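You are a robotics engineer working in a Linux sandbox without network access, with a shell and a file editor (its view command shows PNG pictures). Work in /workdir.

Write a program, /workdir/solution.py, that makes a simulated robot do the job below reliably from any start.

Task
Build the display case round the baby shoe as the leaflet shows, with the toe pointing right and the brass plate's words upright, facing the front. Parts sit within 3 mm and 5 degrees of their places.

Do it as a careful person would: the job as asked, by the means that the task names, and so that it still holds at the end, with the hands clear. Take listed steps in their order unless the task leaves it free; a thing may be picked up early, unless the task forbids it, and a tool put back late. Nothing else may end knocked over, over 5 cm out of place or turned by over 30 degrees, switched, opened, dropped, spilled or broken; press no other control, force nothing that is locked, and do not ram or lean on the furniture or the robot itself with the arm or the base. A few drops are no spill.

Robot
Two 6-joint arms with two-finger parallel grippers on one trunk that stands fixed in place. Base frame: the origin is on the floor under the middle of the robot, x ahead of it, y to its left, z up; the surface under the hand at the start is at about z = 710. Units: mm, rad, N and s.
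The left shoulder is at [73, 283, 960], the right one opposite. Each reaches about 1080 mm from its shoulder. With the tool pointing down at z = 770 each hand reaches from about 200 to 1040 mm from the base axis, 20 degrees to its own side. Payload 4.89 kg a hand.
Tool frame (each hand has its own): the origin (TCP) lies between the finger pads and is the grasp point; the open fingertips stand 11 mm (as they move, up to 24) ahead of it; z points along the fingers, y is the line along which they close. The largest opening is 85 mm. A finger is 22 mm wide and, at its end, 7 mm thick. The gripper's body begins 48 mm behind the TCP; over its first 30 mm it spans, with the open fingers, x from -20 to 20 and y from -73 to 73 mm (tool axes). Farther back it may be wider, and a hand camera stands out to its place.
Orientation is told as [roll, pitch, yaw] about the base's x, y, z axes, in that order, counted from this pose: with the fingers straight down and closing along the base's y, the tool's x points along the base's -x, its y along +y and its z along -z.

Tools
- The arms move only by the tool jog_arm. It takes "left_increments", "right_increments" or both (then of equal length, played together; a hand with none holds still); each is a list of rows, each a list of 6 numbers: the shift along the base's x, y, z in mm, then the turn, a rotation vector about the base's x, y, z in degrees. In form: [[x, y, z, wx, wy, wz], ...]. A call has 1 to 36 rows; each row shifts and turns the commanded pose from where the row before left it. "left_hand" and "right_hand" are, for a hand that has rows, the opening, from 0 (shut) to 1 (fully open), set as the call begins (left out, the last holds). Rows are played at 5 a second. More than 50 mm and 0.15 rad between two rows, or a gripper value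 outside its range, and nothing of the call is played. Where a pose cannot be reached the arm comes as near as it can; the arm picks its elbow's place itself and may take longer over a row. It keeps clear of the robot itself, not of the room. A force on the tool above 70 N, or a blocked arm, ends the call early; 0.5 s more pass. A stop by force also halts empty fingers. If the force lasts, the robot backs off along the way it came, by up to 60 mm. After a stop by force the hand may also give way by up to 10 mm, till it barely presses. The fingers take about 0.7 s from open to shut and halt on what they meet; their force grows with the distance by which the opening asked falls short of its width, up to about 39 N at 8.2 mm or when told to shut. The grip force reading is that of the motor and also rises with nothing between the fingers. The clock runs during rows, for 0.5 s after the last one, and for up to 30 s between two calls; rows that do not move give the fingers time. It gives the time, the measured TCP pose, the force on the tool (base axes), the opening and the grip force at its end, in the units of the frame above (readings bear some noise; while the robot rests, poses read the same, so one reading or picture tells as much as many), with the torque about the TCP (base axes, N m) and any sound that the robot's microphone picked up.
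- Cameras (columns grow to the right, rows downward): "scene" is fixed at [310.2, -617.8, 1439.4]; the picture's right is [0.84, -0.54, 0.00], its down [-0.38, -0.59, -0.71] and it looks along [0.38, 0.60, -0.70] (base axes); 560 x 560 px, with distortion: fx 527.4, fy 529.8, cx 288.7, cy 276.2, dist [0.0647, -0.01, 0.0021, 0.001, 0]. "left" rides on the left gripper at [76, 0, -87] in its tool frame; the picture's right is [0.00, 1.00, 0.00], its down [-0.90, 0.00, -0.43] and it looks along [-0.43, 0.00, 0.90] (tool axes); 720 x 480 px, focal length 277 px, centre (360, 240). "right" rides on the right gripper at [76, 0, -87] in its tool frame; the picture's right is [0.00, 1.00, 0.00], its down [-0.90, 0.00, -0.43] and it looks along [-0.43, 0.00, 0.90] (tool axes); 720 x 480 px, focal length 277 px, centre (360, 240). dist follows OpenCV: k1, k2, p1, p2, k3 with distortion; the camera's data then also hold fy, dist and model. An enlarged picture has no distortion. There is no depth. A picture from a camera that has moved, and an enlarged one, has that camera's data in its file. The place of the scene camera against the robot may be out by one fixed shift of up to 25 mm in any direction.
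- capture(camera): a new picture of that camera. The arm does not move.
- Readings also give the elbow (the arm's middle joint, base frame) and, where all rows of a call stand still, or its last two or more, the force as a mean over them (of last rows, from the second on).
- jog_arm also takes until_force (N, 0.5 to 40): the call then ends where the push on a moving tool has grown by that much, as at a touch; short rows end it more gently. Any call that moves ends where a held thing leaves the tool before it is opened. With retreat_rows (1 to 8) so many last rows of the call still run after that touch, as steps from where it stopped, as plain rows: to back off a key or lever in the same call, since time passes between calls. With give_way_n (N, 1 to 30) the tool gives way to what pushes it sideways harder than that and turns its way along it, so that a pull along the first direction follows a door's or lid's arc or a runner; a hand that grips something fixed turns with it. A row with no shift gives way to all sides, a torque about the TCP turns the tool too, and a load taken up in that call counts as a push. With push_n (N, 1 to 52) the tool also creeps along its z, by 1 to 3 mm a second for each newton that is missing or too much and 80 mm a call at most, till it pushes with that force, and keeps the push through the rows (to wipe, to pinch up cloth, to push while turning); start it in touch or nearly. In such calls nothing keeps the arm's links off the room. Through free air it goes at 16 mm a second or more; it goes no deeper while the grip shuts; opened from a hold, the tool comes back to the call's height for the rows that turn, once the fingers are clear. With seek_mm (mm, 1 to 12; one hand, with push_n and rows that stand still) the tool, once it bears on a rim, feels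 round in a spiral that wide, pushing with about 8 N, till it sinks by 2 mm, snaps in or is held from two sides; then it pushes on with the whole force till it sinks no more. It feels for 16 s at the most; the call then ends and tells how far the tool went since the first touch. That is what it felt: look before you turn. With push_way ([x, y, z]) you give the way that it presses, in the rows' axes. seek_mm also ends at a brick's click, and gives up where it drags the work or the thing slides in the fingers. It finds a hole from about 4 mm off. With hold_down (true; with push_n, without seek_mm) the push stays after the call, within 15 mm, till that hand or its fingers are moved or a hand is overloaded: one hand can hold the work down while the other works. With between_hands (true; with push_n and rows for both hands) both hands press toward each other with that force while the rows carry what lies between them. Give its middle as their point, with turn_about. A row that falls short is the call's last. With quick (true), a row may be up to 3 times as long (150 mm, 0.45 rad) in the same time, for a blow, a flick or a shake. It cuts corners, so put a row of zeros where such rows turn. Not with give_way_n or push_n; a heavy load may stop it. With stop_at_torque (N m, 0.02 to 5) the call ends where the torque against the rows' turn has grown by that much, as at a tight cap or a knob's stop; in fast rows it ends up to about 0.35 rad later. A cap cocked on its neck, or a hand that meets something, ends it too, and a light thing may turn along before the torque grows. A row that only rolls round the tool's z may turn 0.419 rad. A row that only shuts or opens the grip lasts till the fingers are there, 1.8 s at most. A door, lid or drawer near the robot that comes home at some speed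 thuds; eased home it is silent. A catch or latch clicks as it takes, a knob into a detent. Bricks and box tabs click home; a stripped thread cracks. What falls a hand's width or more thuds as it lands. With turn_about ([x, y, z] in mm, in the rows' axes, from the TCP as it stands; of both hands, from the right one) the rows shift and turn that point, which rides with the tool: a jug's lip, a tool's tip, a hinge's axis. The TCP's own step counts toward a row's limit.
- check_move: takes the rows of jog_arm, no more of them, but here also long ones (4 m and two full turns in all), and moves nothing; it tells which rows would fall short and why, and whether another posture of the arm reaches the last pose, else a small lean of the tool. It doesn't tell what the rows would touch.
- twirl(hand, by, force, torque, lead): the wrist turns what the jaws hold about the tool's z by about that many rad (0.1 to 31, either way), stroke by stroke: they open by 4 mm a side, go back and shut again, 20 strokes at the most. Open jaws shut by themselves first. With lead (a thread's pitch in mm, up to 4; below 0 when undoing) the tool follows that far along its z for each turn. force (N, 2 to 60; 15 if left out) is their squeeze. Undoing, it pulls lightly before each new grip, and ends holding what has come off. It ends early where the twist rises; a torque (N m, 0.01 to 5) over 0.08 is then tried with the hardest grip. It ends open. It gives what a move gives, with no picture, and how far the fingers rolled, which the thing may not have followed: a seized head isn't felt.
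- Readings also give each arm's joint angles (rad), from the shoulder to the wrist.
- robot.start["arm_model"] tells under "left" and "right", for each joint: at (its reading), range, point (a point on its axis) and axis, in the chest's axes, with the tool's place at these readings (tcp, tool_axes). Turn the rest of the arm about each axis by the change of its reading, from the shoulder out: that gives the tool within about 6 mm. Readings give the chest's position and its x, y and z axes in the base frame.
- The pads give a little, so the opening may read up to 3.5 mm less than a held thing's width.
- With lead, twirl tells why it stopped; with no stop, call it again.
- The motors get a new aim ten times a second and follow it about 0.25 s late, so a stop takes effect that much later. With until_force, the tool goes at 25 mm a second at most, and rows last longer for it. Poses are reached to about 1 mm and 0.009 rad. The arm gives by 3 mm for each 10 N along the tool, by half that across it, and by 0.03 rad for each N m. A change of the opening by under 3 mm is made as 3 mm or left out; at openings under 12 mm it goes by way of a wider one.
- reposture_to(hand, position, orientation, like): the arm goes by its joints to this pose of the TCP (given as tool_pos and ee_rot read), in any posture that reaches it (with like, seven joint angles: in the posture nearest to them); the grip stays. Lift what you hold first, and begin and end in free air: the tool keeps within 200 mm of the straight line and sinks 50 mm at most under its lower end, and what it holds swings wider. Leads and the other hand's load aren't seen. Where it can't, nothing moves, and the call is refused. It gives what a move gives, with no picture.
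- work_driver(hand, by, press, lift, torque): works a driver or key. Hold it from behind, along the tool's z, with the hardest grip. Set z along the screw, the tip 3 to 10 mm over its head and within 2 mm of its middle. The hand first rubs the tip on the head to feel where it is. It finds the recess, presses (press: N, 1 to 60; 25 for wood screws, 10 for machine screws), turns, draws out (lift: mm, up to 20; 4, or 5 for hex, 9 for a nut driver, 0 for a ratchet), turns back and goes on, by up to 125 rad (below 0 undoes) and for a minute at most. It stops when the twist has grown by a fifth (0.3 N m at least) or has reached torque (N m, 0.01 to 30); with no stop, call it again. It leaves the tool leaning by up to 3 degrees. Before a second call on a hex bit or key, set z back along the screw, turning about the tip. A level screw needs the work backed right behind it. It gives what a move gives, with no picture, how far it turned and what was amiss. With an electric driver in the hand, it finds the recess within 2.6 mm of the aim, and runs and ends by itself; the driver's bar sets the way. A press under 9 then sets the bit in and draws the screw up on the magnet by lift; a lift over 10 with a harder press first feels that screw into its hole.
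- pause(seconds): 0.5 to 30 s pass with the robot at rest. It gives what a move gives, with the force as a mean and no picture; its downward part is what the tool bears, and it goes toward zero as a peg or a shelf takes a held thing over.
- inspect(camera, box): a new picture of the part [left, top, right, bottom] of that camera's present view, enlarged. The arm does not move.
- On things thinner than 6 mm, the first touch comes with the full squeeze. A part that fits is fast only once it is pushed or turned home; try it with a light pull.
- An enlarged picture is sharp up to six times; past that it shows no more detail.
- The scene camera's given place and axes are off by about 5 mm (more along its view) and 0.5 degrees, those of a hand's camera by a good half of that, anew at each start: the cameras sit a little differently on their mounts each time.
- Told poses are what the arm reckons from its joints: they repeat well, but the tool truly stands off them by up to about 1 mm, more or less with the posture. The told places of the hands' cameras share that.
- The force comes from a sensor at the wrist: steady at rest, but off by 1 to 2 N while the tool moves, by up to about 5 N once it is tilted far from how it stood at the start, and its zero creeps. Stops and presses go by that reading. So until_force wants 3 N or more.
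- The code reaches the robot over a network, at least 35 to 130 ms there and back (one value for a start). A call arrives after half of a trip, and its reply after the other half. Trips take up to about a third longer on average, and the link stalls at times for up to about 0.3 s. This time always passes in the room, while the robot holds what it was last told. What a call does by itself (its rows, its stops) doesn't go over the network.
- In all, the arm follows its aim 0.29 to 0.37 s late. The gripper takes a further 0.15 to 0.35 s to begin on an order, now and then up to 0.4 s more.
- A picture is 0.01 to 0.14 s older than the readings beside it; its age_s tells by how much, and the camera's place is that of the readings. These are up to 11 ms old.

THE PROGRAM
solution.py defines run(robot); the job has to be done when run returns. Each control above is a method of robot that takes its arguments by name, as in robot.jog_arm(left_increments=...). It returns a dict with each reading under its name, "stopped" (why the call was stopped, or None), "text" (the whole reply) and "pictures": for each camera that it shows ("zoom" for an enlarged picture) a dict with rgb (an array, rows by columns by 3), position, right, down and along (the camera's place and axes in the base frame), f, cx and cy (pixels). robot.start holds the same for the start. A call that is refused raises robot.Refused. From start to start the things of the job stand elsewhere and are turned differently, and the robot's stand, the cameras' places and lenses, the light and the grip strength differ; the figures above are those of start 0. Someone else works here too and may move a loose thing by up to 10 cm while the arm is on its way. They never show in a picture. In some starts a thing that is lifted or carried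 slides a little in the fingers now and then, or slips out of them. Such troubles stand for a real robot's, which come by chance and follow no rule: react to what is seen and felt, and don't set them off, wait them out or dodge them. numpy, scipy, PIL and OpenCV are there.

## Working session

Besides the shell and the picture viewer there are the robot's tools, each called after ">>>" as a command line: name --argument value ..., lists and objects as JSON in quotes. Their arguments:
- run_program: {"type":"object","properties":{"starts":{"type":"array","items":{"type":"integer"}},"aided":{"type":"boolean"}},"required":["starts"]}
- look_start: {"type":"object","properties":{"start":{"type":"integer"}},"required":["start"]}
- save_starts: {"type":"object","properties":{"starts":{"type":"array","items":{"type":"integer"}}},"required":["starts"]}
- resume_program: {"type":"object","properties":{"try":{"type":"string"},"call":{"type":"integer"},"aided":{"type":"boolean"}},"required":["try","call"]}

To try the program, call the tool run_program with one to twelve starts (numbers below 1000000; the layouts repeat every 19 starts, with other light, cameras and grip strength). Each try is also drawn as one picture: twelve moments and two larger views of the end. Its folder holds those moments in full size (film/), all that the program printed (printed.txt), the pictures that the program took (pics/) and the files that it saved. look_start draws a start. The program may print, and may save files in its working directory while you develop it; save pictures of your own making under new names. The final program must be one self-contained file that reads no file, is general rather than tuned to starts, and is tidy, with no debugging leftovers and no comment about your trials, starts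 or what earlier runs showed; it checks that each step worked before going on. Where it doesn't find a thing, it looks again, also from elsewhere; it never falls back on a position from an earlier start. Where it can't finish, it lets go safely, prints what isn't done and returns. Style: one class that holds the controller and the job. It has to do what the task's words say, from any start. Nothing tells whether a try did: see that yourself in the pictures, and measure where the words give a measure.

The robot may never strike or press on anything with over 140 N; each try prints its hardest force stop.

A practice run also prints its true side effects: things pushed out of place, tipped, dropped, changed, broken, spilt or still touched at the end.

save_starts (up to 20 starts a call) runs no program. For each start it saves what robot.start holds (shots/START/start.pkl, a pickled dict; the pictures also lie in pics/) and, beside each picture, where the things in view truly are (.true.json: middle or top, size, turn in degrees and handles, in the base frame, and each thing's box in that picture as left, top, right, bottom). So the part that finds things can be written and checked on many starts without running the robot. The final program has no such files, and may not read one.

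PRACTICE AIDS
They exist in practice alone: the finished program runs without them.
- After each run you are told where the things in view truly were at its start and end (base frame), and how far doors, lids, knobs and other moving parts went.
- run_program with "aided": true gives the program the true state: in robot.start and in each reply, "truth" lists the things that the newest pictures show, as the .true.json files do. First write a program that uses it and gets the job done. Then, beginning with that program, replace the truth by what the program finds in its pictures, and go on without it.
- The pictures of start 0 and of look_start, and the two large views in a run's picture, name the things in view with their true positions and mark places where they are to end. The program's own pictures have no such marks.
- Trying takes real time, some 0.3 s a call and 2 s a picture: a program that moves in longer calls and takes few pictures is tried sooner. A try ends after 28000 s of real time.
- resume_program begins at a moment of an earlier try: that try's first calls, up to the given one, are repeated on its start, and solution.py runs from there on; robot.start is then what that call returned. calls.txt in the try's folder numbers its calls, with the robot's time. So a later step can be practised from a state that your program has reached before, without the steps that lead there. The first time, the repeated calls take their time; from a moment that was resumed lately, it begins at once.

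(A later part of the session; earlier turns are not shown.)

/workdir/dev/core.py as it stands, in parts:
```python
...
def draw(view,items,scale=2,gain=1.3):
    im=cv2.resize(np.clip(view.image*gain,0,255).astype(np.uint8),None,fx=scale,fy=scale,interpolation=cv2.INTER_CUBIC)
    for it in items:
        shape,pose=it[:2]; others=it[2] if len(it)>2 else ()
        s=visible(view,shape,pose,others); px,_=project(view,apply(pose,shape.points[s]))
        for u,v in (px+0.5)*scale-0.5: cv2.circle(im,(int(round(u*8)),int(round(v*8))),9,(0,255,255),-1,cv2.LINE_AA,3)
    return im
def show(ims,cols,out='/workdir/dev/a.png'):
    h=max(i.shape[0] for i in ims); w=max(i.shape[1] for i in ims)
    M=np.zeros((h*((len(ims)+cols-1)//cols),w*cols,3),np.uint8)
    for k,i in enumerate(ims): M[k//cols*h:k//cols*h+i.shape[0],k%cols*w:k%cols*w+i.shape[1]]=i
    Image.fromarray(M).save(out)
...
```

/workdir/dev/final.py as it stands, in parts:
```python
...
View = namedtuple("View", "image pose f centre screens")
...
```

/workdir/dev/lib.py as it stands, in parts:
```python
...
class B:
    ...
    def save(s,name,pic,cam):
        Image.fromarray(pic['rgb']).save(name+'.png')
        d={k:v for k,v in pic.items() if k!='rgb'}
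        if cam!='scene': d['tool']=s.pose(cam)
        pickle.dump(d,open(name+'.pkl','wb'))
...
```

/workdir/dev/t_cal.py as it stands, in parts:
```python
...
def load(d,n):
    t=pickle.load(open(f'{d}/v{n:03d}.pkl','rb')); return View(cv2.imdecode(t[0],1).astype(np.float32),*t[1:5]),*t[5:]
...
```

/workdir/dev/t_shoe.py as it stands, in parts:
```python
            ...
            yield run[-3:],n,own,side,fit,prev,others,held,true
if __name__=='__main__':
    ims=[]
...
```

```bash
cd /workdir/dev; cat > rv.py <<'E'
"""rv.py rundir n:k ... : views of a round"""
from core import *
def ldr(run,n):
    d=pickle.load(open(f'/workdir/runs/{run}/r{int(n):03d}.pkl','rb')); d['views']=[View(cv2.imdecode(v[0],1).astype(np.float32),*v[1:]) for v in d['views']]; return d
if __name__=='__main__':
    ims=[]
    for a in sys.argv[2:]:
        n,k=a.split(':'); v=ldr(sys.argv[1],n)['views'][int(k)]; im=draw(v,[],1,1.25); cv2.putText(im,a,(5,20),0,.7,(255,255,0),2); ims.append(im)
    if len(ims)>4: ims=[cv2.resize(i,None,fx=.7,fy=.7,interpolation=cv2.INTER_AREA) for i in ims]
    show(ims,3 if len(ims)>4 else min(2,len(ims)))
E
python rv.py 025_start202 102:0 102:1 102:3 102:5; sed -n 322,400p ../runs/025_start202/log.txt | grep -v hone | cut -c1-170
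```

```text
! install: the way of the long pane was cut short
!! c354 the way of the long pane was cut short
> empty_hand c354
    c355 t=650 l d=[0. 0. 0.] at [873.1 232.3 894.7 | y-92.5 t25.4] F [0.3, -0.4, -0.6] w 0.0 left_hand=0.00 
    c356 t=652 l d=[0. 0. 0.] at [873.0 232.2 894.7 | y-92.5 t25.4] F [0.1, -0.3, -0.7] w 16.8 left_hand=0.20 
  TRUE free short pane [ 53.59 221.35  40.  ] yaw 0.0 tilt 4
> find long pane c359
> locate long pane c359
    c361 t=660 l d=[0. 0. 0.] at [874.1 262.3 972.9 | y-100.1 t20.0] F [-0.4, -0.8, -0.7] w 85.2 left_hand=1.00 
  round #101 6 views c372
    c374 t=701 l d=[0. 0. 0.] at [897.6 261.8 943.1 | y-100.5 t20.5] F [-0.3, -0.8, 0.1] w 85.2 left_hand=1.00 
  round #102 6 views c385
< locate True [844.5 216.4 722.6 | y177.4 t69.2] fitted=False
> review right board c385
    c388 t=727 r d=[0. 0. 0.] at [799.4 -330.2 1035.6 | y28.4 t10.1] F [-0.6, -1.6, -1.5] w 85.2 right_hand=1.00 
  #103 ok  right board s=0.98 n=93 p=0.83 [836.8 -306.7 718.3 | y-1.6 t0.2] [ 0.1 -0.1  0.1 -0.1 -0.   0. ]
  #104 ok  lid s=0.99 n=248 p=0.76 [916.2 -309.1 723.7 | y-1.7 t0.3] [-0.1  0.   0.   0.   0.1 -0. ]
> review left board c390
    c393 t=736 l d=[0. 0. 0.] at [776.9 265.3 1028.8 | y-34.3 t10.2] F [-0.6, -1.0, -0.7] w 85.2 left_hand=1.00 
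  #105 ok  left board s=0.91 n=150 p=0.92 [812.1 241.8 717.2 | y-4.3 t0.3] [-0.2  0.   0.1  0.1  0.   0. ]
  #106 ok  long pane s=0.98 n=268 p=0.50 [843.7 215.3 723.1 | y177.9 t68.2] [ 0.6  1.2 -0.4  0.2  1.   0.1]
  #107 ok  back panel s=1.00 n=202 p=0.76 [938.1 252.4 716.8 | y-4.4 t5.7] [ 0.1  0.2 -0.3 -0.1  0.2  0. ]
  #108 ok  right pane s=0.90 n=221 p=0.50 [832.7 180.5 717.4 | y-4.5 t3.6] [-0.2  0.2  0.5 -0.1  0.1  0.1]
  #109 ok  left pane s=0.94 n=222 p=0.50 [841.9 300.3 717.3 | y-4.4 t3.9] [-0.2  0.1 -0.  -0.1  0.2  0.1]
> review plinth c398
    c401 t=748 r d=[0. 0. 0.] at [778.1 -61.5 1050.1 | y25.9 t9.7] F [-0.5, -1.5, -1.4] w 85.2 right_hand=1.00 
  #110 ok  plinth s=0.97 n=554 p=0.78 [817.0 -39.9 734.2 | y-4.5 t0.1] [ 0.5 -0.3  1.5  0.  -0.1 -0. ]
  #111 ok  felt pad s=0.85 n=137 p=0.52 [815.5 -40.7 736.3 | y-4.7 t0.4] [-0.2 -0.  -0.  -0.  -0.  -0. ]
  #112 ok  brass plate s=0.96 n=79 p=0.49 [739.4 -33.6 732.6 | y-4.3 t0.1] [-0.1 -0.  -0.4  0.   0.  -0. ]
  #113 ok  baby shoe s=0.99 n=125 p=0.81 [817.6 -41.4 752.2 | y-6.1 t0.1] [ 0.1 -0.1 -0.  -0.  -0.   0.1]
  #114 ok  back right post s=0.95 n=292 p=0.85 [860.5 -132.1 733.6 | y-4.7 t0.1] [ 0.4 -0.2 -0.4 -0.1  0.  -0.6]
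  #115 ok  back left post s=0.98 n=273 p=0.66 [873.8 44.0 733.9 | y-4.2 t0.1] [-0.   0.  -0.2  0.   0.1  0. ]
  #116 ok  front right post s=0.95 n=293 p=0.71 [760.3 -123.9 734.9 | y-4.3 t0.0] [-0.2  0.1  0.3 -0.   0.   0.2]
  #117 ok  front left post s=0.96 n=277 p=0.59 [774.1 51.3 734.4 | y-4.5 t0.0] [ 0.  -0.3 -0.2  0.   0.  -0.1]
> rescue long pane c409
> plan_rescue long pane c409
< plan_rescue NONE
> rescue left pane c409
> plan_rescue left pane c409
< plan_rescue left cost 4.5 rank 1.8 skew 0 hand [849.1 347.5 769.8 | y-90.5 t45.1] -> [841.3 296.2 809.6 | y-94.4 t45.3] part [845.3 348.8 762.3 | y-4.3 t90.3]
    c412 t=770 l d=[0. 0. 0.] at [851.4 347.0 892.6 | y-90.8 t45.2] F [0.6, -0.9, -0.4] w 12.8 left_hand=0.15 
    c413 t=774 l d=[  0.43   0.29 -82.89] at [851.6 348.0 809.1 | y-90.8 t45.2] F [0.6, -0.6, -0.2] w 12.8 
    c414 t=776 l d=[ 0.23 -0.71  0.61] at [852.3 346.7 809.4 | y-90.8 t45.2] F [0.1, -0.5, 0.1] w 12.8 
    c415 t=780 l d=[ -3.17   0.8  -39.6 ] at [849.6 347.7 770.8 | y-90.8 t45.2] F [0.7, -1.1, -0.1] w 12.8 
    c416 t=782 l d=[0. 0. 0.] at [849.4 347.7 770.9 | y-90.8 t45.2] F [0.2, -1.3, 0.0] w 2.9 left_hand=0.00 
> set_down c416
    c417 t=784 l d=[ 0.  0. 18.] at [849.3 347.6 788.5 | y-90.8 t45.2] F [0.4, -0.9, -1.6] w 2.9 
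    c419 t=791 l d=[ 0.18 -0.22 -3.  ] at [840.9 295.2 840.5 | y-94.9 t45.2] F [-1.8, 0.6, 0.0] w 2.9 
  hover miss [-0.22  0.14  0.  ]
  TRUE hover short pane [251.41  -0.34  66.  ] yaw 13.0 tilt 90
    c421 t=794 l d=[  0.     0.   -50.71] at [840.9 295.0 826.1 | y-94.9 t45.1] F [-1.8, 0.5, -0.2] w 2.9 STOP row 14 (left hand): touch
    c423 t=798 l d=[ 0.9  -0.39 -3.  ] at [842.0 294.9 831.3 | y-94.9 t45.2] F [-2.0, 0.7, -1.2] w 2.9 
  hover miss [ 0.2  -0.11  0.6 ]
  TRUE hover short pane [251.48  -1.34  57.  ] yaw 12.0 tilt 90
    c425 t=802 l d=[  0.     0.   -41.51] at [842.3 294.8 809.9 | y-94.9 t45.1] F [-1.9, 0.3, 0.9] w 2.9 STOP row 17 (left hand): touch
    c426 t=804 l d=[0. 0. 0.] at [842.2 294.8 809.9 | y-94.9 t45.1] F [-1.9, 0.2, -0.2] w 12.8 left_hand=0.15 
  TRUE free short pane [251.48  -1.34  35.  ] yaw 1.0 tilt 90
> find left pane c429
> locate left pane c429
    c431 t=813 l d=[0. 0. 0.] at [857.6 412.7 972.6 | y-99.8 t19.9] F [0.4, -1.2, -0.6] w 84.8 left_hand=1.00 
  round #118 6 views c442
    c444 t=857 l d=[0. 0. 0.] at [850.2 348.7 964.1 | y-99.9 t19.7] F [0.3, -1.3, -0.8] w 84.8 left_hand=1.00 
  round #119 6 views c455
< locate True [838.1 248.8 762.0 | y-4.7 t89.9] fitted=False
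> rescue long pane c455
> plan_rescue long pane c455
< plan_rescue NONE
```

View /workdir/dev/a.png

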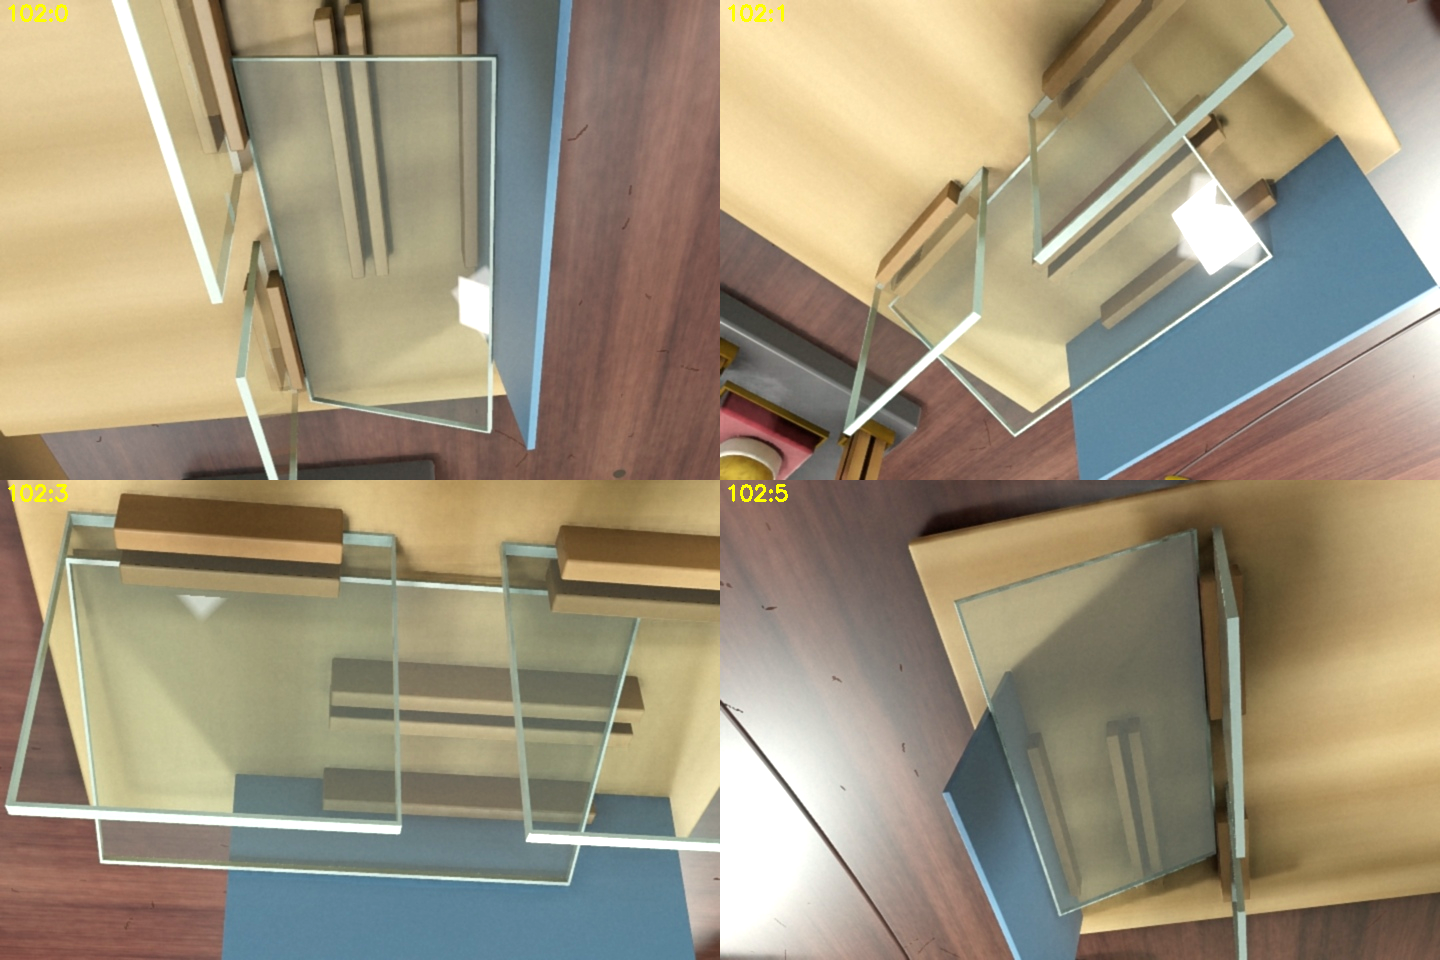

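```bash
cd /workdir/runs; ls -d */ | sed 's/_start.*//' | uniq -c | tr '\n' ' '; echo; for d in $(ls -d 0*/); do [ -f $d/log.txt ] && awk -v d=$d '/^> (install|rescue)/{cur=$0; n++} /held thing left/{print d, n, cur}' $d/log.txt; done | cut -c1-80; ls /workdir /workdir/dev | head -120 | tr '\n' ' '
```

```text
      1 002       1 003       1 005       1 006       1 007       4 008       4 009       1 010       1 011       1 012       1 013       1 014       1 015       1 016       4 017      12 018       1 019       1 020      12 021      10 022       1 023      12 024      12 025 
017_start11/ 2 > install brass plate c72
017_start2/ 2 > install brass plate c74
017_start4/ 13 > install left pane c414
017_start7/ 2 > install felt pad c69
018_start7/ 6 > install back left post c206
018_start7/ 9 > install long pane c274
018_start9/ 1 > install felt pad c74
021_start113/ 5 > install back left post c152
021_start113/ 9 > install long pane c301
021_start115/ 5 > install back left post c153
021_start117/ 1 > install felt pad c61
021_start130/ 1 > install felt pad c61
022_start122/ 12 > install lid c401
022_start130/ 3 > install baby shoe c116
022_start130/ 15 > install lid c696
023_start112/  
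024_start131/ 3 > install baby shoe c108
024_start138/ 3 > install baby shoe c140
024_start142/ 4 > install baby shoe c228
025_start200/ 6 > rescue brass plate c299
025_start201/ 3 > install baby shoe c100
025_start201/ 4 > install baby shoe c165
025_start201/ 5 > install baby shoe c236
025_start202/ 3 > install baby shoe c117
025_start202/ 4 > install baby shoe c192
025_start204/ 1 > install felt pad c49
025_start208/ 2 > install brass plate c75
025_start208/ 9 > install front left post c348
025_start210/ 1 > install felt pad c60
025_start210/ 2 > install felt pad c125
025_start210/ 10 > install front left post c419
/workdir: __pycache__ dev pics runs shots solution.py src start0  /workdir/dev: X_left0.pkl _e.py _rs.py _x.py a.png b.png c.png collect.py collect2.py core.py d.png d10.py d11.py d12.py d2.py d3.py d4.py d5.py d6.py d7.py d8.py d9.py d_plinth.py drops.py ed.py final.py fits inject.py kin.py leaf4.png lib.py log.py m_left_0.png m_left_1.png m_right_0.png m_right_1.png m_scene_0.png m_scene_1.png mk.sh mont.py ov.py rs.sh rv.py s_rest.py s_x.py shoe1.py shoe2.py sm.py src_old t_cal.py t_crop.py t_hunt.py t_plan.py t_posts.py t_rescue.py t_search.py t_shoe.py t_true.py tr.py util.py 
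```

View /workdir/dev/leaf4.png

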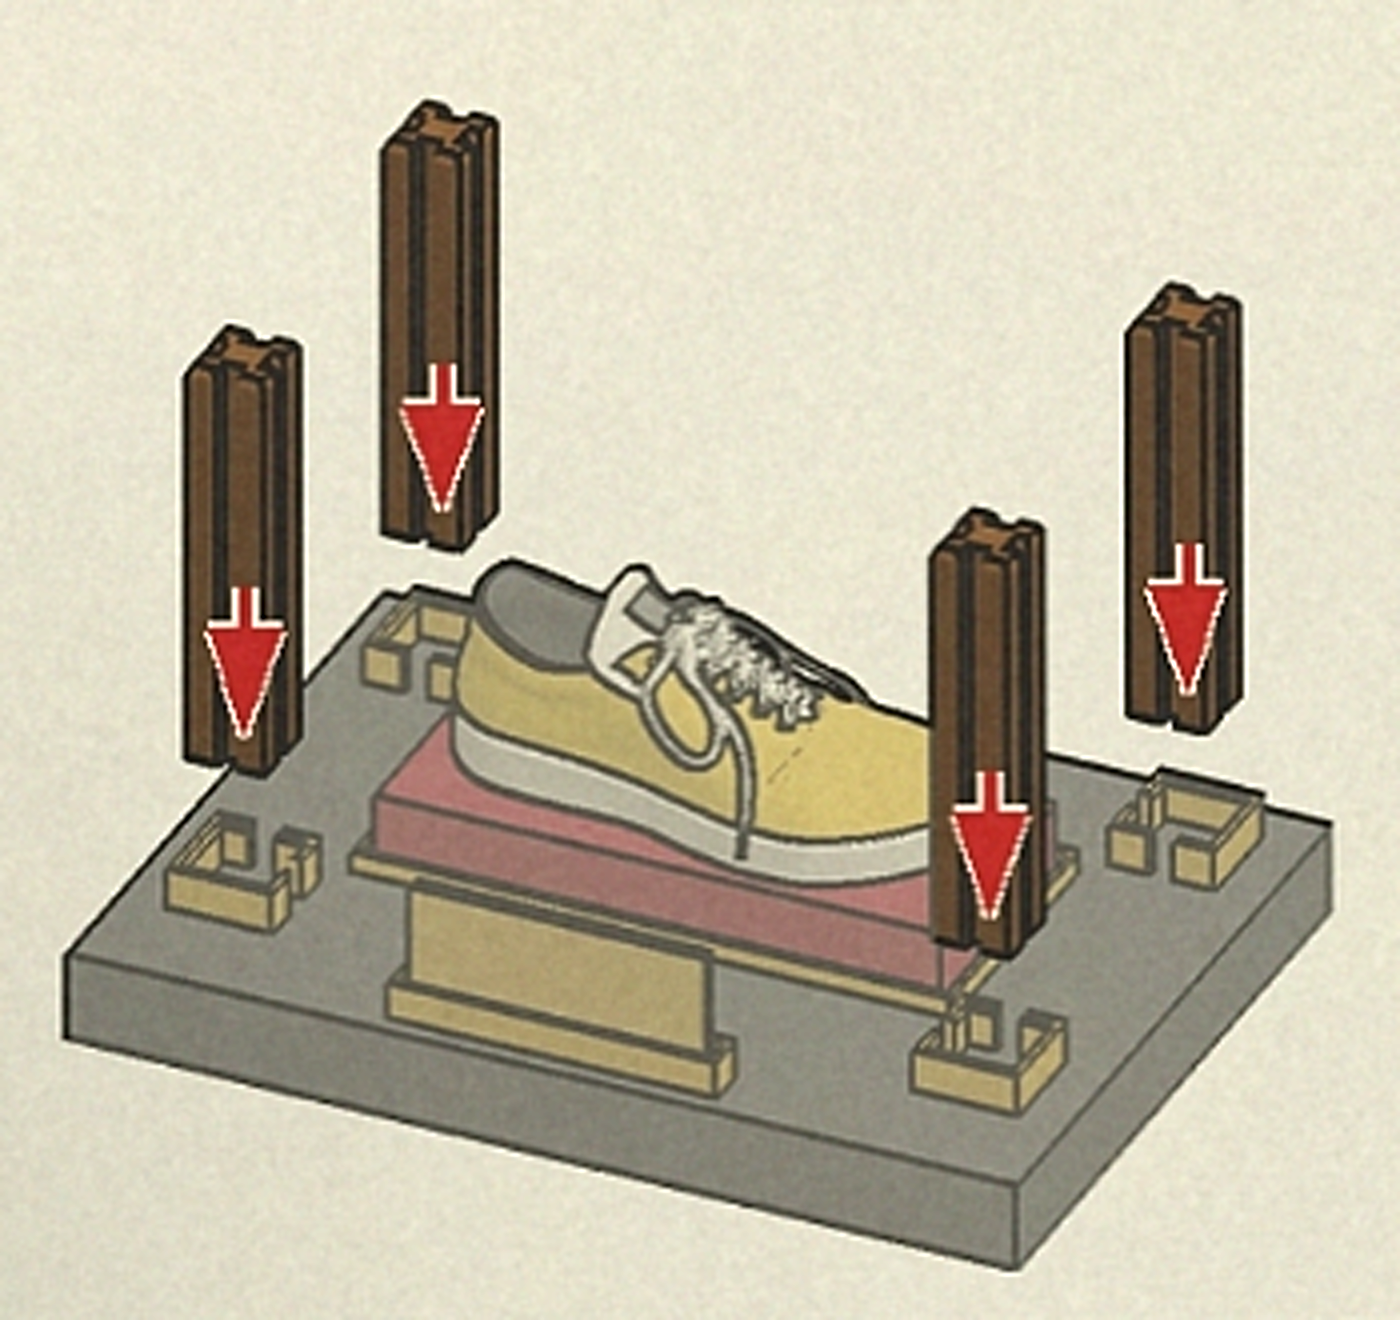

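```bash
cd /workdir; sed -n 1,200p src/10_geometry.py | sed -n '/^def gap/,$p'; sed -n 1,30p src/20_shapes.py; sed -n '/^def board_shape/,/^def /p' src/20_shapes.py; sed -n '/^def hand_solids/,$p' src/20_shapes.py | head -40; cat dev/t_plan.py | head -30
```

```text
def gap(first, second):
    """The room between two bodies; negative where they overlap."""
    a, b = first[0][:3, :3].T, second[0][:3, :3].T
    axes = np.vstack([a, b, np.cross(a[:, None], b).reshape(9, 3)])
    axes = axes[norm(axes, axis=1) > 0.05]
    axes = (axes / norm(axes, axis=1, keepdims=True)).T
    middles = [apply(pose, boxes.mean(1)) @ axes for pose, boxes in (first, second)]
    halves = [(boxes[:, 1] - boxes[:, 0]) / 2 @ np.abs(pose[:3, :3].T @ axes) for pose, boxes in (first, second)]
    return (np.abs(middles[0][:, None] - middles[1]) - halves[0][:, None] - halves[1]).max(2).min()


def block_edges(hx, hy, z0, z1, x=0.0, y=0.0):
    corners = rectangle(hx, hy, x, y)
    return path_edges(corners, z0) + path_edges(corners, z1) + uprights(corners, z0, z1)


def spots(colour, xs, ys, zs):
    """A grid of points that show a colour."""
    return [(*point, *colour) for point in product(xs, ys, zs)]


def make_shape(edges, solids, spacing, fine=None, paint=()):
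    """Sample points along the edges (short ones more finely), with the boxes that can hide them."""
    points, ways = [], []
    for a, b in np.array(edges, float):
        length = norm(b - a)
        count = max(1, round(length / (fine if fine and length < 8 else spacing)))
        points += [a + (b - a) * (k + 0.5) / count for k in range(count)]
        ways += [(b - a) / length] * count
    return Shape(np.array(points), np.array(ways), np.zeros((len(points), 3)),
                 np.array(solids, float).reshape(-1, 2, 3), np.array(paint, float).reshape(-1, 5))


# ---------------------------------------------------------------- the kit
# A part's frame has its origin in the middle of its underside, x from front to back and z up.
# The plinth's origin is the middle of the case, on top of the stone. Lengths are in mm.

BOARD_HEIGHT, PLINTH_HEIGHT, PAD_HEIGHT, POST_HEIGHT = 8.0, 24.0, 18.0, 100.0
LID_SKIRT, LID_REST = 6.0, 5.0
SOCKET_X, SOCKET_Y, SLOT_X = 50.0, 88.0, -78.0
SKIN = 0.04

# The kit comes on two boards, one by each hand: their racks (x, y, half length, height) and open places.
RACKS = {"left": ((25, 60, 30, 16), (25, -60, 30, 16), (75, 20, 53, 16), (125, 20, 53, 16)),
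         "right": ((-115, -70, 25, 12),)}
RACK_SITES = [(side, (x, y, 0)) for side, racks in RACKS.items() for x, y, _, _ in racks]
OPEN_SITES = [("left", (-105, y, 0)) for y in (-55, 0, 55)] + [("right", (x, y, 0)) for x, y in ((-75, 45), (-45, -45))]
LID_SITE = ("right", (80, 0, LID_REST))

# Colours as log(red / green) and log(green / blue).
STONE, BRASS, PLY, OAK, WALNUT = (0.01, 0.02), (0.25, 0.95), (0.11, 0.31), (0.29, 0.45), (0.3, 0.48)
FELT, CANVAS, LACE, GLASS, BLUE = (0.7, -0.06), (0.14, 0.84), (0.06, 0.12), (-0.1, 0.03), (-0.3, -0.22)


def plinth_shape():
    """The brass fittings: four sockets, the frame for the pad and the slot for the plate."""
    outer, mouth, inner, gap = 12.45, 10.53, 9.35, 2.8
    edges, solids = [], [solid(80, 112, -PLINTH_HEIGHT, -2, -8)]
    for sx, sy in rectangle(1, 1):
        def placed(corners):
            return [(sx * (SOCKET_X + x), sy * (SOCKET_Y + y)) for x, y in corners]
        for r, z in ((outer, 0), (outer, 9.9), (mouth, 9.9), (inner, 8.6), (inner, 0)):
            edges += path_edges(placed([(-r, gap), (-r, r), (r, r), (r, -r), (gap, -r)]), z, False)
def board_shape(side):
    edges, rails = path_edges(rectangle(150, 120), 0), []
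    for x, y, half, height in RACKS[side]:
        edges += path_edges(rectangle(8.1, half, x, y), height)
        rails += [solid(3, half, 0, height, x + offset, y) for offset in (-5.1, 5.1)]
    if side == LID_SITE[0]:
        rails += [solid(40, 5, 0, LID_REST + LID_SKIRT, LID_SITE[1][0], y) for y in (-60, 60)]
    paint = spots(PLY, (-140, -70, -10), (-105, -60, 0, 60, 105), [0]) + spots(PLY, (50, 100), (-112, 112), [0])
    return make_shape(edges, rails, 10.0, paint=paint)


def post_shape():
def hand_solids(opening):
    """Boxes round the gripper, the camera's first. The hand's frame has z toward the wrist and
    y along the jaws' travel; the camera is on its -x side."""
    half, tip = opening / 2, -fingertip_lead(opening)
    solids = [solid(20, 18, 90, 128, -86), solid(20, 38, 60, 90), solid(38, 38, 85, 295), solid(12, 18, 85, 135, 47)]
    knuckles = np.linspace(half + 32, max(64 + half / 4, half + 32), 5)
    finger = [(11, half, half + 8, tip, tip + 20), (11.5, half, half + 14, tip + 20, tip + 38),
              (13.5, half, half + 22, tip + 38, tip + 45), (13.5, half, half + 32, tip + 45, tip + 60),
              (19.5, half, half + 14, tip + 40, 48), (19.5, min(half, 7), half + 14, 48, 85)]
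    finger += [(11, half + 14, knuckles[k], tip + 46 + 8 * k, 95) for k in range(1, 5)]
    for (depth, inner, outer, z0, z1), side in product(finger, (-1, 1)):
        solids.append(solid(depth, (outer - inner) / 2, z0, z1, 0, side * (outer + inner) / 2))
    return np.array(solids, float)


def wrist_solids(side):
    """Boxes round the two links behind the hand."""
    return np.array([solid(100, 44, -44, 44, -45), solid(44, 118, -44, 44, -WRIST_LINK, side * WRIST_OFFSET / 2)])
from core import *
import glob,time
exec(''.join(open(f).read() for f in sorted(glob.glob('/workdir/src/[4-9]*.py'))))
class R: pass
def setup(i):
    r=R(); r.start=pickle.load(open(f'/workdir/shots/{i%19}/start.pkl','rb')); b=CaseBuilder(r); T=truths(i)
    b.plinth.pose=T['stone plinth'][0]@frame([8,0,24]); b.boards['left'].pose=T['pane board'][0]@frame([0,0,8]); b.boards['right'].pose=T['case lid'][0]@frame([-80,0,-5])
    for p in b.parts:
        if p.home is not None: p.pose=b.boards[p.home[0]].pose@frame(p.home[1])
    b.shoe.pose=T['baby shoe'][0]
    for t in b.things: t.lost=False
    return b
def direct(b,p,l): return b.plan(p,b.takings(p,p.pose,p.kind.grips,l),[b.plinth.pose@p.place],l)
if __name__=='__main__':
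  for i in range(19):
    b=setup(i); t=time.time()
    d=b.shortfall(b.plinth,[(p,b.plinth.pose@p.place) for p in b.parts]); out=[d,b.shortfall(b.boards['left'],[(p,p.pose) for p in b.parts])]
    b.plinth.pose=b.plinth.pose@frame((-d-5*(d>0),0,0))
    for p in b.parts:
        pl=direct(b,p,1.5); tag=''
        if pl is None: pl=direct(b,p,-1); tag='!'
        if pl is None: out.append('NONE')
        else: out.append(f"{tag}{pl.hand[0]}{yaw_of(pl.start@pl.grip.pose):.0f}/{yaw_of(pl.end@pl.grip.pose):.0f}/{pl.grip.rank}")
        p.pose=b.plinth.pose@p.place
    print(i,*out,'%.1fs'%(time.time()-t))
```

```bash
cd /workdir; ls runs/002*/ runs/003*/ runs/002*/pics runs/003*/pics | head -80 | tr '\n' ' '
```

```text
runs/002_start0/: calls.txt film.png leaf.pkl leaf.png leafz.pkl leafz.png leafz00.pkl leafz00.png leafz01.pkl leafz01.png leafz02.pkl leafz02.png leafz10.pkl leafz10.png leafz11.pkl leafz11.png leafz12.pkl leafz12.png leafz20.pkl leafz20.png leafz21.pkl leafz21.png leafz22.pkl leafz22.png printed.txt solution.py  runs/003_start0/: calls.txt film.png leafz00.pkl leafz00.png leafz01.pkl leafz01.png leafz02.pkl leafz02.png leafz10.pkl leafz10.png leafz11.pkl leafz11.png leafz12.pkl leafz12.png leafz20.pkl leafz20.png leafz21.pkl leafz21.png leafz22.pkl leafz22.png lid_b.pkl lid_b.png lidboard.pkl lidboard.png lidboard_b.pkl lidboard_b.png pane.pkl pane.png paneboard.pkl paneboard.png paneboard_b.pkl paneboard_b.png pl0.pkl pl0.png pl1.pkl pl1.png pl2.pkl pl2.png pl3.pkl pl3.png pl4.pkl pl4.png plate.pkl plate.png plate_b.pkl plate_b.png plb0.pkl plb0.png plb1.pkl plb1.png plinth.pkl ls: cannot access 'runs/002*/pics': No such file or directory
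ls: cannot access 'runs/003*/pics': No such file or directory
```

```bash
cd /workdir; python -c "
from PIL import Image
a=Image.open('runs/002_start0/leafz.png'); print(a.size); a.rotate(180).resize((1080,720),Image.LANCZOS).save('dev/a.png')"
```

```text
(720, 480)
```

View /workdir/dev/a.png

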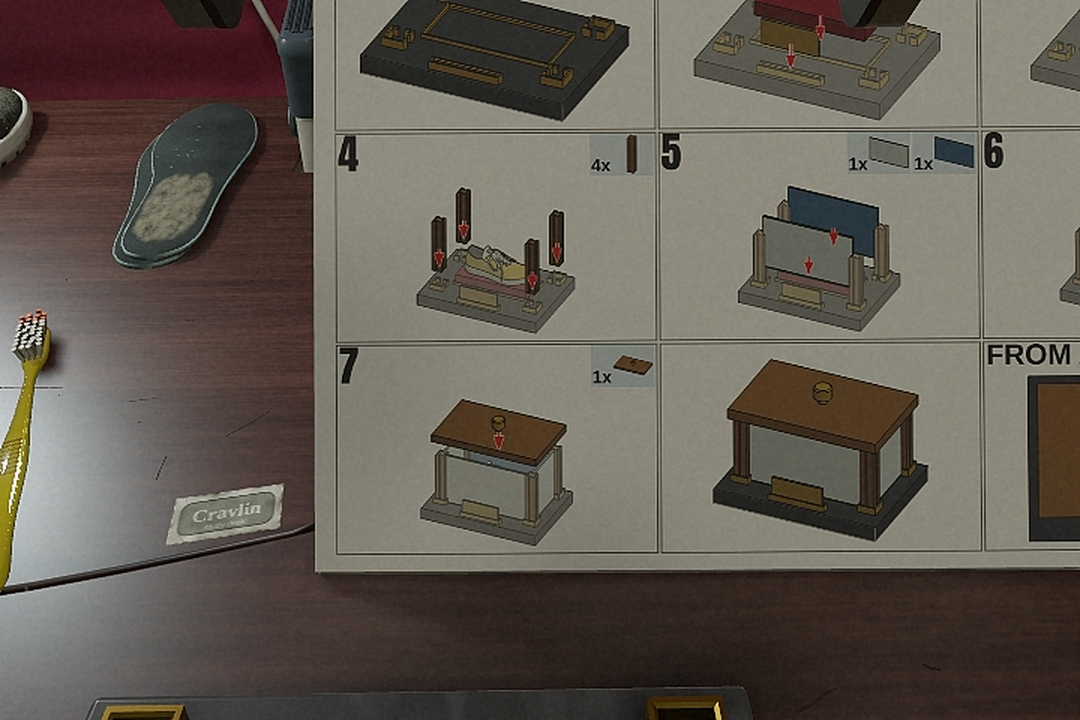

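```bash
cd /workdir/dev; sed -n 434,612p ../runs/025_start207/log.txt | grep -v -e hone -e 'hover miss' -e 'ok  [a-z]* [a-z]* post' -e 'w 85' -e 'w 84' -e '> plan_' -e '> find' -e 'felt pad' -e 'brass' -e 'baby' -e ' lid' -e 'right board' | cut -c1-160; python rv.py 025_start207 120:0 120:5 137:0 137:5 139:0 142:0
```

```text
  round #120 6 views c508
< locate True [752.3 147.9 720.9 | y-176.1 t64.3] fitted=False
> review left board c513
  #123 ok  left board s=0.94 n=143 p=0.93 [718.2 212.4 718.1 | y-1.9 t0.3] [-0.1  0.8  0.3  0.1  0.  -0. ]
  #124 ok  long pane s=0.99 n=294 p=0.50 [751.8 148.9 722.0 | y-176.1 t64.0] [ 1.1 -0.2  0.1  0.1  0.3 -0.1]
  #125 ok  back panel s=1.00 n=202 p=0.86 [843.4 228.3 718.1 | y-1.8 t5.3] [-0.7  0.  -0.1 -0.1  5.6  0. ]
  #126 ok  right pane s=0.90 n=219 p=0.50 [741.6 151.7 717.9 | y-2.0 t0.3] [ 0.1 -0.2 -0.1 -0.2  0.  -0. ]
  #127 ok  left pane s=0.95 n=222 p=0.50 [745.6 272.0 718.2 | y-2.0 t0.3] [ 0.  -0.1 -0.3 -0.1  0.  -0. ]
> review plinth c521
  #128 ok  plinth s=0.99 n=568 p=0.91 [750.0 -76.2 734.2 | y-1.7 t0.0] [-0.7  1.2  0.1  0.   0.1 -0.1]
> rescue long pane c532
< plan_rescue left cost 8.9 rank 7.0 skew 36 hand [845.7 86.4 774.5 | y-45.1 t38.4] -> [791.7 164.1 824.1 | y-91.9 t44.7] part [793.8 229.8 718.2 | y-1.9 t0.3]
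    c535 t=1012 l d=[0. 0. 0.] at [863.4 98.0 897.5 | y-45.0 t38.4] F [0.9, 0.6, -0.9] w 25.8 left_hand=0.30 
    c536 t=1017 l d=[  0.45   0.16 -89.4 ] at [863.5 98.0 807.9 | y-45.0 t38.4] F [1.0, 0.2, -1.1] w 25.8 
    c537 t=1018 l d=[0.35 0.16 0.2 ] at [863.5 98.0 808.0 | y-45.0 t38.4] F [1.0, 0.2, -1.2] w 25.8 
    c538 t=1022 l d=[-17.82 -11.64 -33.53] at [845.0 86.8 774.6 | y-45.0 t38.4] F [1.8, 0.3, -1.0] w 25.8 
    c539 t=1024 l d=[0. 0. 0.] at [845.2 86.6 776.5 | y-44.5 t38.8] F [2.2, -1.5, 3.4] w 7.6 left_hand=0.00 
> set_down c539
    c540 t=1026 l d=[ 0.  0. 18.] at [845.1 86.3 792.9 | y-44.5 t38.8] F [-0.1, -1.5, 0.7] w 5.7 
    c542 t=1033 l d=[ 0.31 -0.78 -3.  ] at [791.9 164.9 855.1 | y-91.4 t44.8] F [1.4, 0.7, -1.3] w 4.9 
    c544 t=1036 l d=[-0.59  0.22 -3.9 ] at [790.8 164.9 855.8 | y-91.4 t44.8] F [1.5, 0.2, -1.5] w 4.9 
    c546 t=1039 l d=[ 0.81  0.12 -4.6 ] at [792.1 164.7 855.3 | y-91.4 t44.8] F [1.6, 0.9, -1.0] w 4.9 
  TRUE hover long pane [ 91.18 310.91  78.  ] yaw -6.0 tilt 11
    c548 t=1041 l d=[  0.     0.   -50.06] at [791.9 164.8 845.0 | y-91.4 t44.8] F [1.9, 0.2, 0.0] w 4.9 STOP row 10 (left hand): touch
    c550 t=1044 l d=[ 0.31 -0.11 -3.  ] at [792.1 164.9 850.2 | y-91.4 t44.8] F [1.5, 0.1, -1.5] w 4.9 
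  TRUE hover long pane [ 91.18 310.91  72.  ] yaw -6.0 tilt 11
    c552 t=1046 l d=[  0.     0.   -44.96] at [792.0 164.6 844.8 | y-91.4 t44.8] F [1.8, 0.2, 0.0] w 4.9 STOP row 6 (left hand): touch
    c554 t=1049 l d=[-1.39  0.06 -3.  ] at [790.4 164.6 849.7 | y-91.4 t44.8] F [1.7, 0.1, -1.4] w 4.9 
  TRUE hover long pane [ 89.22 309.84  72.  ] yaw -6.0 tilt 11
    c556 t=1051 l d=[  0.     0.   -44.46] at [790.8 165.0 844.7 | y-91.4 t44.8] F [1.8, 0.2, -0.4] w 4.9 STOP row 6 (left hand): touch
    c558 t=1054 l d=[ 2.11  0.26 -3.  ] at [793.2 165.2 849.3 | y-91.4 t44.8] F [1.6, 0.6, -1.5] w 4.9 
  TRUE hover long pane [ 92.18 310.94  71.  ] yaw -6.0 tilt 11
    c560 t=1056 l d=[  0.     0.   -44.06] at [793.4 165.2 844.9 | y-91.4 t44.8] F [1.8, 0.1, 0.0] w 4.9 STOP row 6 (left hand): touch
    c562 t=1058 l d=[-3.79 -0.21 -3.  ] at [789.3 165.0 849.9 | y-91.4 t44.8] F [2.0, 0.2, -1.8] w 4.9 
  TRUE hover long pane [ 88.18 310.8   72.  ] yaw -6.0 tilt 11
    c564 t=1060 l d=[  0.     0.   -44.66] at [789.0 164.8 844.4 | y-91.4 t44.8] F [2.2, -0.1, 0.2] w 4.9 STOP row 6 (left hand): touch
    c566 t=1063 l d=[ 4.91  0.13 -3.  ] at [794.3 165.2 849.6 | y-91.4 t44.8] F [1.6, 0.3, -1.4] w 4.9 
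    c568 t=1066 l d=[-0.09 -0.17 -3.8 ] at [794.1 164.9 849.8 | y-91.4 t44.8] F [1.6, 0.0, -1.0] w 4.9 
  TRUE hover long pane [ 93.18 310.98  72.  ] yaw -6.0 tilt 11
    c570 t=1068 l d=[  0.     0.   -44.56] at [794.5 164.9 844.7 | y-91.4 t44.8] F [1.6, -0.1, -0.2] w 4.9 STOP row 7 (left hand): touch
    c572 t=1071 l d=[-5.69  0.62 -3.  ] at [788.4 165.8 849.4 | y-91.4 t44.8] F [1.5, 0.3, -1.5] w 4.9 
    c574 t=1074 l d=[ 0.31 -0.48 -4.1 ] at [789.3 164.7 849.6 | y-91.4 t44.8] F [1.7, 0.4, -1.4] w 4.9 
    c576 t=1076 l d=[-0.49  0.22 -3.8 ] at [788.2 165.5 850.0 | y-91.4 t44.8] F [2.0, -0.1, -1.4] w 4.9 
  TRUE hover long pane [ 87.18 310.77  72.  ] yaw -6.0 tilt 11
    c578 t=1078 l d=[  0.     0.   -44.76] at [788.2 165.3 844.9 | y-91.4 t44.8] F [1.3, 0.1, 0.0] w 4.9 STOP row 6 (left hand): touch
    c580 t=1081 l d=[ 1.41 -0.21 -3.  ] at [789.8 164.9 849.5 | y-91.4 t44.8] F [1.5, 0.2, -1.3] w 4.9 
  TRUE hover long pane [ 89.18 310.84  72.  ] yaw -6.0 tilt 11
    c582 t=1083 l d=[  0.     0.   -44.26] at [789.6 165.1 844.8 | y-91.4 t44.8] F [1.4, -0.1, 0.4] w 4.9 STOP row 6 (left hand): touch
    c583 t=1085 l d=[0. 0. 0.] at [789.6 165.1 844.8 | y-91.4 t44.8] F [1.2, 0.0, -0.6] w 25.8 left_hand=0.30 
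  TRUE free back panel [126.19 311.13  40.  ] yaw 1.0 tilt 4
> locate long pane c586
  round #136 6 views c599
  round #137 6 views c612
< locate True [840.9 231.1 718.4 | y-1.4 t3.8] fitted=False
> rescue long pane c612
< plan_rescue left cost 4.0 rank 2.6 skew 0 hand [833.9 249.5 831.0 | y-92.4 t15.5] -> [794.5 247.4 831.2 | y-91.9 t14.7] part [793.8 229.8 718.2 | y-1.9 t0.3]
    c614 t=1179 l d=[0. 0. 0.] at [832.3 249.6 893.3 | y-92.5 t15.6] F [1.2, -0.6, 0.4] w 13.3 left_hand=0.15 
    c615 t=1181 l d=[ -0.99  -0.05 -22.41] at [832.3 249.1 870.9 | y-92.5 t15.6] F [1.3, 0.0, 0.3] w 13.3 
    c616 t=1182 l d=[-0.99  0.45 -0.01] at [830.7 249.2 870.9 | y-92.5 t15.6] F [1.3, -0.2, 0.1] w 13.3 
    c617 t=1186 l d=[  3.23   0.29 -39.92] at [833.7 249.7 830.7 | y-92.5 t15.6] F [0.7, 0.4, 0.5] w 13.3 
    c618 t=1188 l d=[0. 0. 0.] at [833.7 249.8 830.7 | y-92.5 t15.6] F [1.0, 0.5, 0.7] w 2.7 left_hand=0.00 
> set_down c618
    c619 t=1190 l d=[ 0.  0. 18.] at [833.5 249.7 847.9 | y-92.5 t15.5] F [1.4, -0.2, -0.8] w 2.7 
    c621 t=1195 l d=[ 0.24  0.48 -3.  ] at [794.8 247.7 861.9 | y-92.0 t14.7] F [0.9, 0.0, -0.2] w 2.7 
    c623 t=1198 l d=[-0.46 -0.32 -4.2 ] at [794.1 247.0 861.7 | y-92.0 t14.7] F [1.4, 0.0, 0.0] w 2.7 
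    c625 t=1200 l d=[ 0.34  0.88 -3.7 ] at [794.2 247.8 862.1 | y-92.0 t14.7] F [1.1, -0.3, 0.1] w 2.7 
  TRUE hover back panel [ 82.25 308.59  72.  ] yaw 0.0 tilt 0
    c627 t=1203 l d=[  0.     0.   -51.14] at [795.3 248.1 851.7 | y-91.9 t15.0] F [2.0, -0.1, 1.0] w 2.7 STOP row 10 (left hand): touch
    c629 t=1206 l d=[ 0.76 -0.64 -3.  ] at [795.7 247.5 856.7 | y-91.9 t14.8] F [0.8, -0.2, -0.3] w 2.7 
  TRUE hover back panel [ 84.29 307.66  67.  ] yaw 0.0 tilt 0
    c631 t=1208 l d=[  0.     0.   -45.78] at [795.8 248.4 851.3 | y-91.9 t15.2] F [1.3, -0.2, 0.0] w 2.7 STOP row 7 (left hand): touch
    c633 t=1211 l d=[-1.25  0.12 -3.  ] at [794.4 247.9 856.3 | y-91.8 t14.8] F [1.0, -0.3, -0.4] w 2.7 
  TRUE hover back panel [ 82.25 308.59  66.  ] yaw 0.0 tilt 0
    c635 t=1213 l d=[  0.     0.   -45.38] at [794.6 248.0 851.9 | y-91.8 t15.2] F [1.0, -0.1, 0.7] w 2.7 STOP row 6 (left hand): touch
    c637 t=1216 l d=[ 2.41  0.03 -3.14] at [796.5 248.1 856.4 | y-91.8 t15.0] F [0.4, -0.2, 0.1] w 2.7 
  TRUE hover back panel [ 84.29 307.66  66.  ] yaw 0.0 tilt 0
    c639 t=1218 l d=[  0.     0.   -45.55] at [797.0 248.0 851.0 | y-91.8 t15.1] F [1.5, -0.2, 0.6] w 2.7 STOP row 7 (left hand): touch
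    c641 t=1221 l d=[-3.85  0.22 -3.  ] at [792.6 247.7 856.0 | y-91.8 t15.1] F [1.3, -0.2, -0.5] w 2.7 
    c643 t=1223 l d=[ 0.35  0.42 -3.5 ] at [793.4 248.5 856.9 | y-91.8 t15.1] F [1.0, -0.4, -0.1] w 2.7 
    c645 t=1226 l d=[ 0.05 -0.38 -4.3 ] at [792.6 247.7 856.4 | y-91.8 t15.1] F [1.3, 0.2, -0.1] w 2.7 
  TRUE hover back panel [ 80.29 307.52  66.  ] yaw 0.0 tilt 0
    c647 t=1228 l d=[  0.     0.   -45.57] at [793.3 247.8 852.6 | y-91.8 t15.1] F [1.8, -0.1, 0.7] w 2.7 STOP row 6 (left hand): touch
    c649 t=1231 l d=[ 4.34  0.17 -3.  ] at [797.5 248.0 857.7 | y-91.8 t15.1] F [1.0, 0.2, 0.0] w 2.7 
  TRUE hover back panel [ 85.29 307.7   68.  ] yaw 0.0 tilt 0
    c651 t=1233 l d=[  0.     0.   -46.87] at [797.6 248.0 850.7 | y-91.8 t15.1] F [1.4, -0.1, 1.0] w 2.7 STOP row 8 (left hand): touch
    c653 t=1236 l d=[-5.45  0.25 -3.  ] at [792.5 248.8 855.7 | y-91.8 t15.1] F [1.3, -0.2, -0.5] w 2.7 
    c655 t=1239 l d=[-0.25 -0.55 -4.  ] at [791.4 248.0 855.7 | y-91.8 t15.1] F [0.6, 0.2, 0.0] w 2.7 
    c657 t=1242 l d=[ 0.55  0.15 -4.9 ] at [793.0 247.6 855.2 | y-91.8 t15.1] F [0.7, -0.2, -0.1] w 2.7 
  TRUE hover back panel [ 81.29 307.56  65.  ] yaw 0.0 tilt 0
    c659 t=1243 l d=[  0.     0.   -44.37] at [793.3 248.0 852.4 | y-91.8 t15.1] F [1.4, 0.6, 1.3] w 2.7 STOP row 5 (left hand): touch
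    c661 t=1246 l d=[ 5.14 -0.33 -3.  ] at [797.4 247.9 857.6 | y-91.8 t15.1] F [0.8, -0.3, -0.3] w 2.7 
  TRUE hover back panel [ 85.29 307.7   68.  ] yaw 0.0 tilt 0
    c663 t=1248 l d=[  0.     0.   -46.77] at [797.7 247.9 850.7 | y-91.8 t15.1] F [1.1, -0.1, 0.6] w 2.7 STOP row 8 (left hand): touch
    c664 t=1250 l d=[0. 0. 0.] at [797.7 247.9 850.7 | y-91.8 t15.1] F [0.7, 0.0, 0.5] w 12.9 left_hand=0.15 
  TRUE free back panel [ 73.26 308.28  17.  ] yaw 1.0 tilt 69
> locate long pane c667
  round #138 6 views c680
  round #139 6 views c693
< locate False  fitted=False
> locate long pane c693
  round #140 6 views c706
  round #141 6 views c719
  round #142 6 views c732
< locate True [832.8 228.6 728.9 | y178.5 t70.5] fitted=False
> rescue left pane c732
< plan_rescue NONE
> rescue right pane c732
< plan_rescue NONE
> rescue back panel c732
< plan_rescue left cost 4.5 rank 1.9 skew 0 hand [853.4 245.3 819.8 | y-86.6 t45.1] -> [842.1 175.0 817.9 | y-92.0 t45.3] part [845.5 277.1 801.0 | y-1.9 t90.3]
    c734 t=1444 l d=[0. 0. 0.] at [858.1 245.2 892.9 | y-87.0 t45.3] F [1.1, -0.2, -1.0] w 12.9 left_hand=0.15 
    c735 t=1446 l d=[ -0.97  -0.04 -33.24] at [857.7 244.6 860.4 | y-87.0 t45.3] F [1.4, 0.0, -0.4] w 12.9 
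    c736 t=1448 l d=[-0.57  0.56 -0.74] at [857.0 245.1 859.7 | y-87.0 t45.3] F [1.9, -0.2, -0.3] w 12.9 
    c737 t=1452 l d=[ -3.57   0.18 -39.87] at [852.9 245.5 820.3 | y-87.0 t45.3] F [1.6, 0.2, -0.6] w 12.9 
    c738 t=1453 l d=[0. 0. 0.] at [852.9 245.5 820.3 | y-87.0 t45.3] F [1.7, 0.1, -0.6] w 0.0 left_hand=0.00 
```

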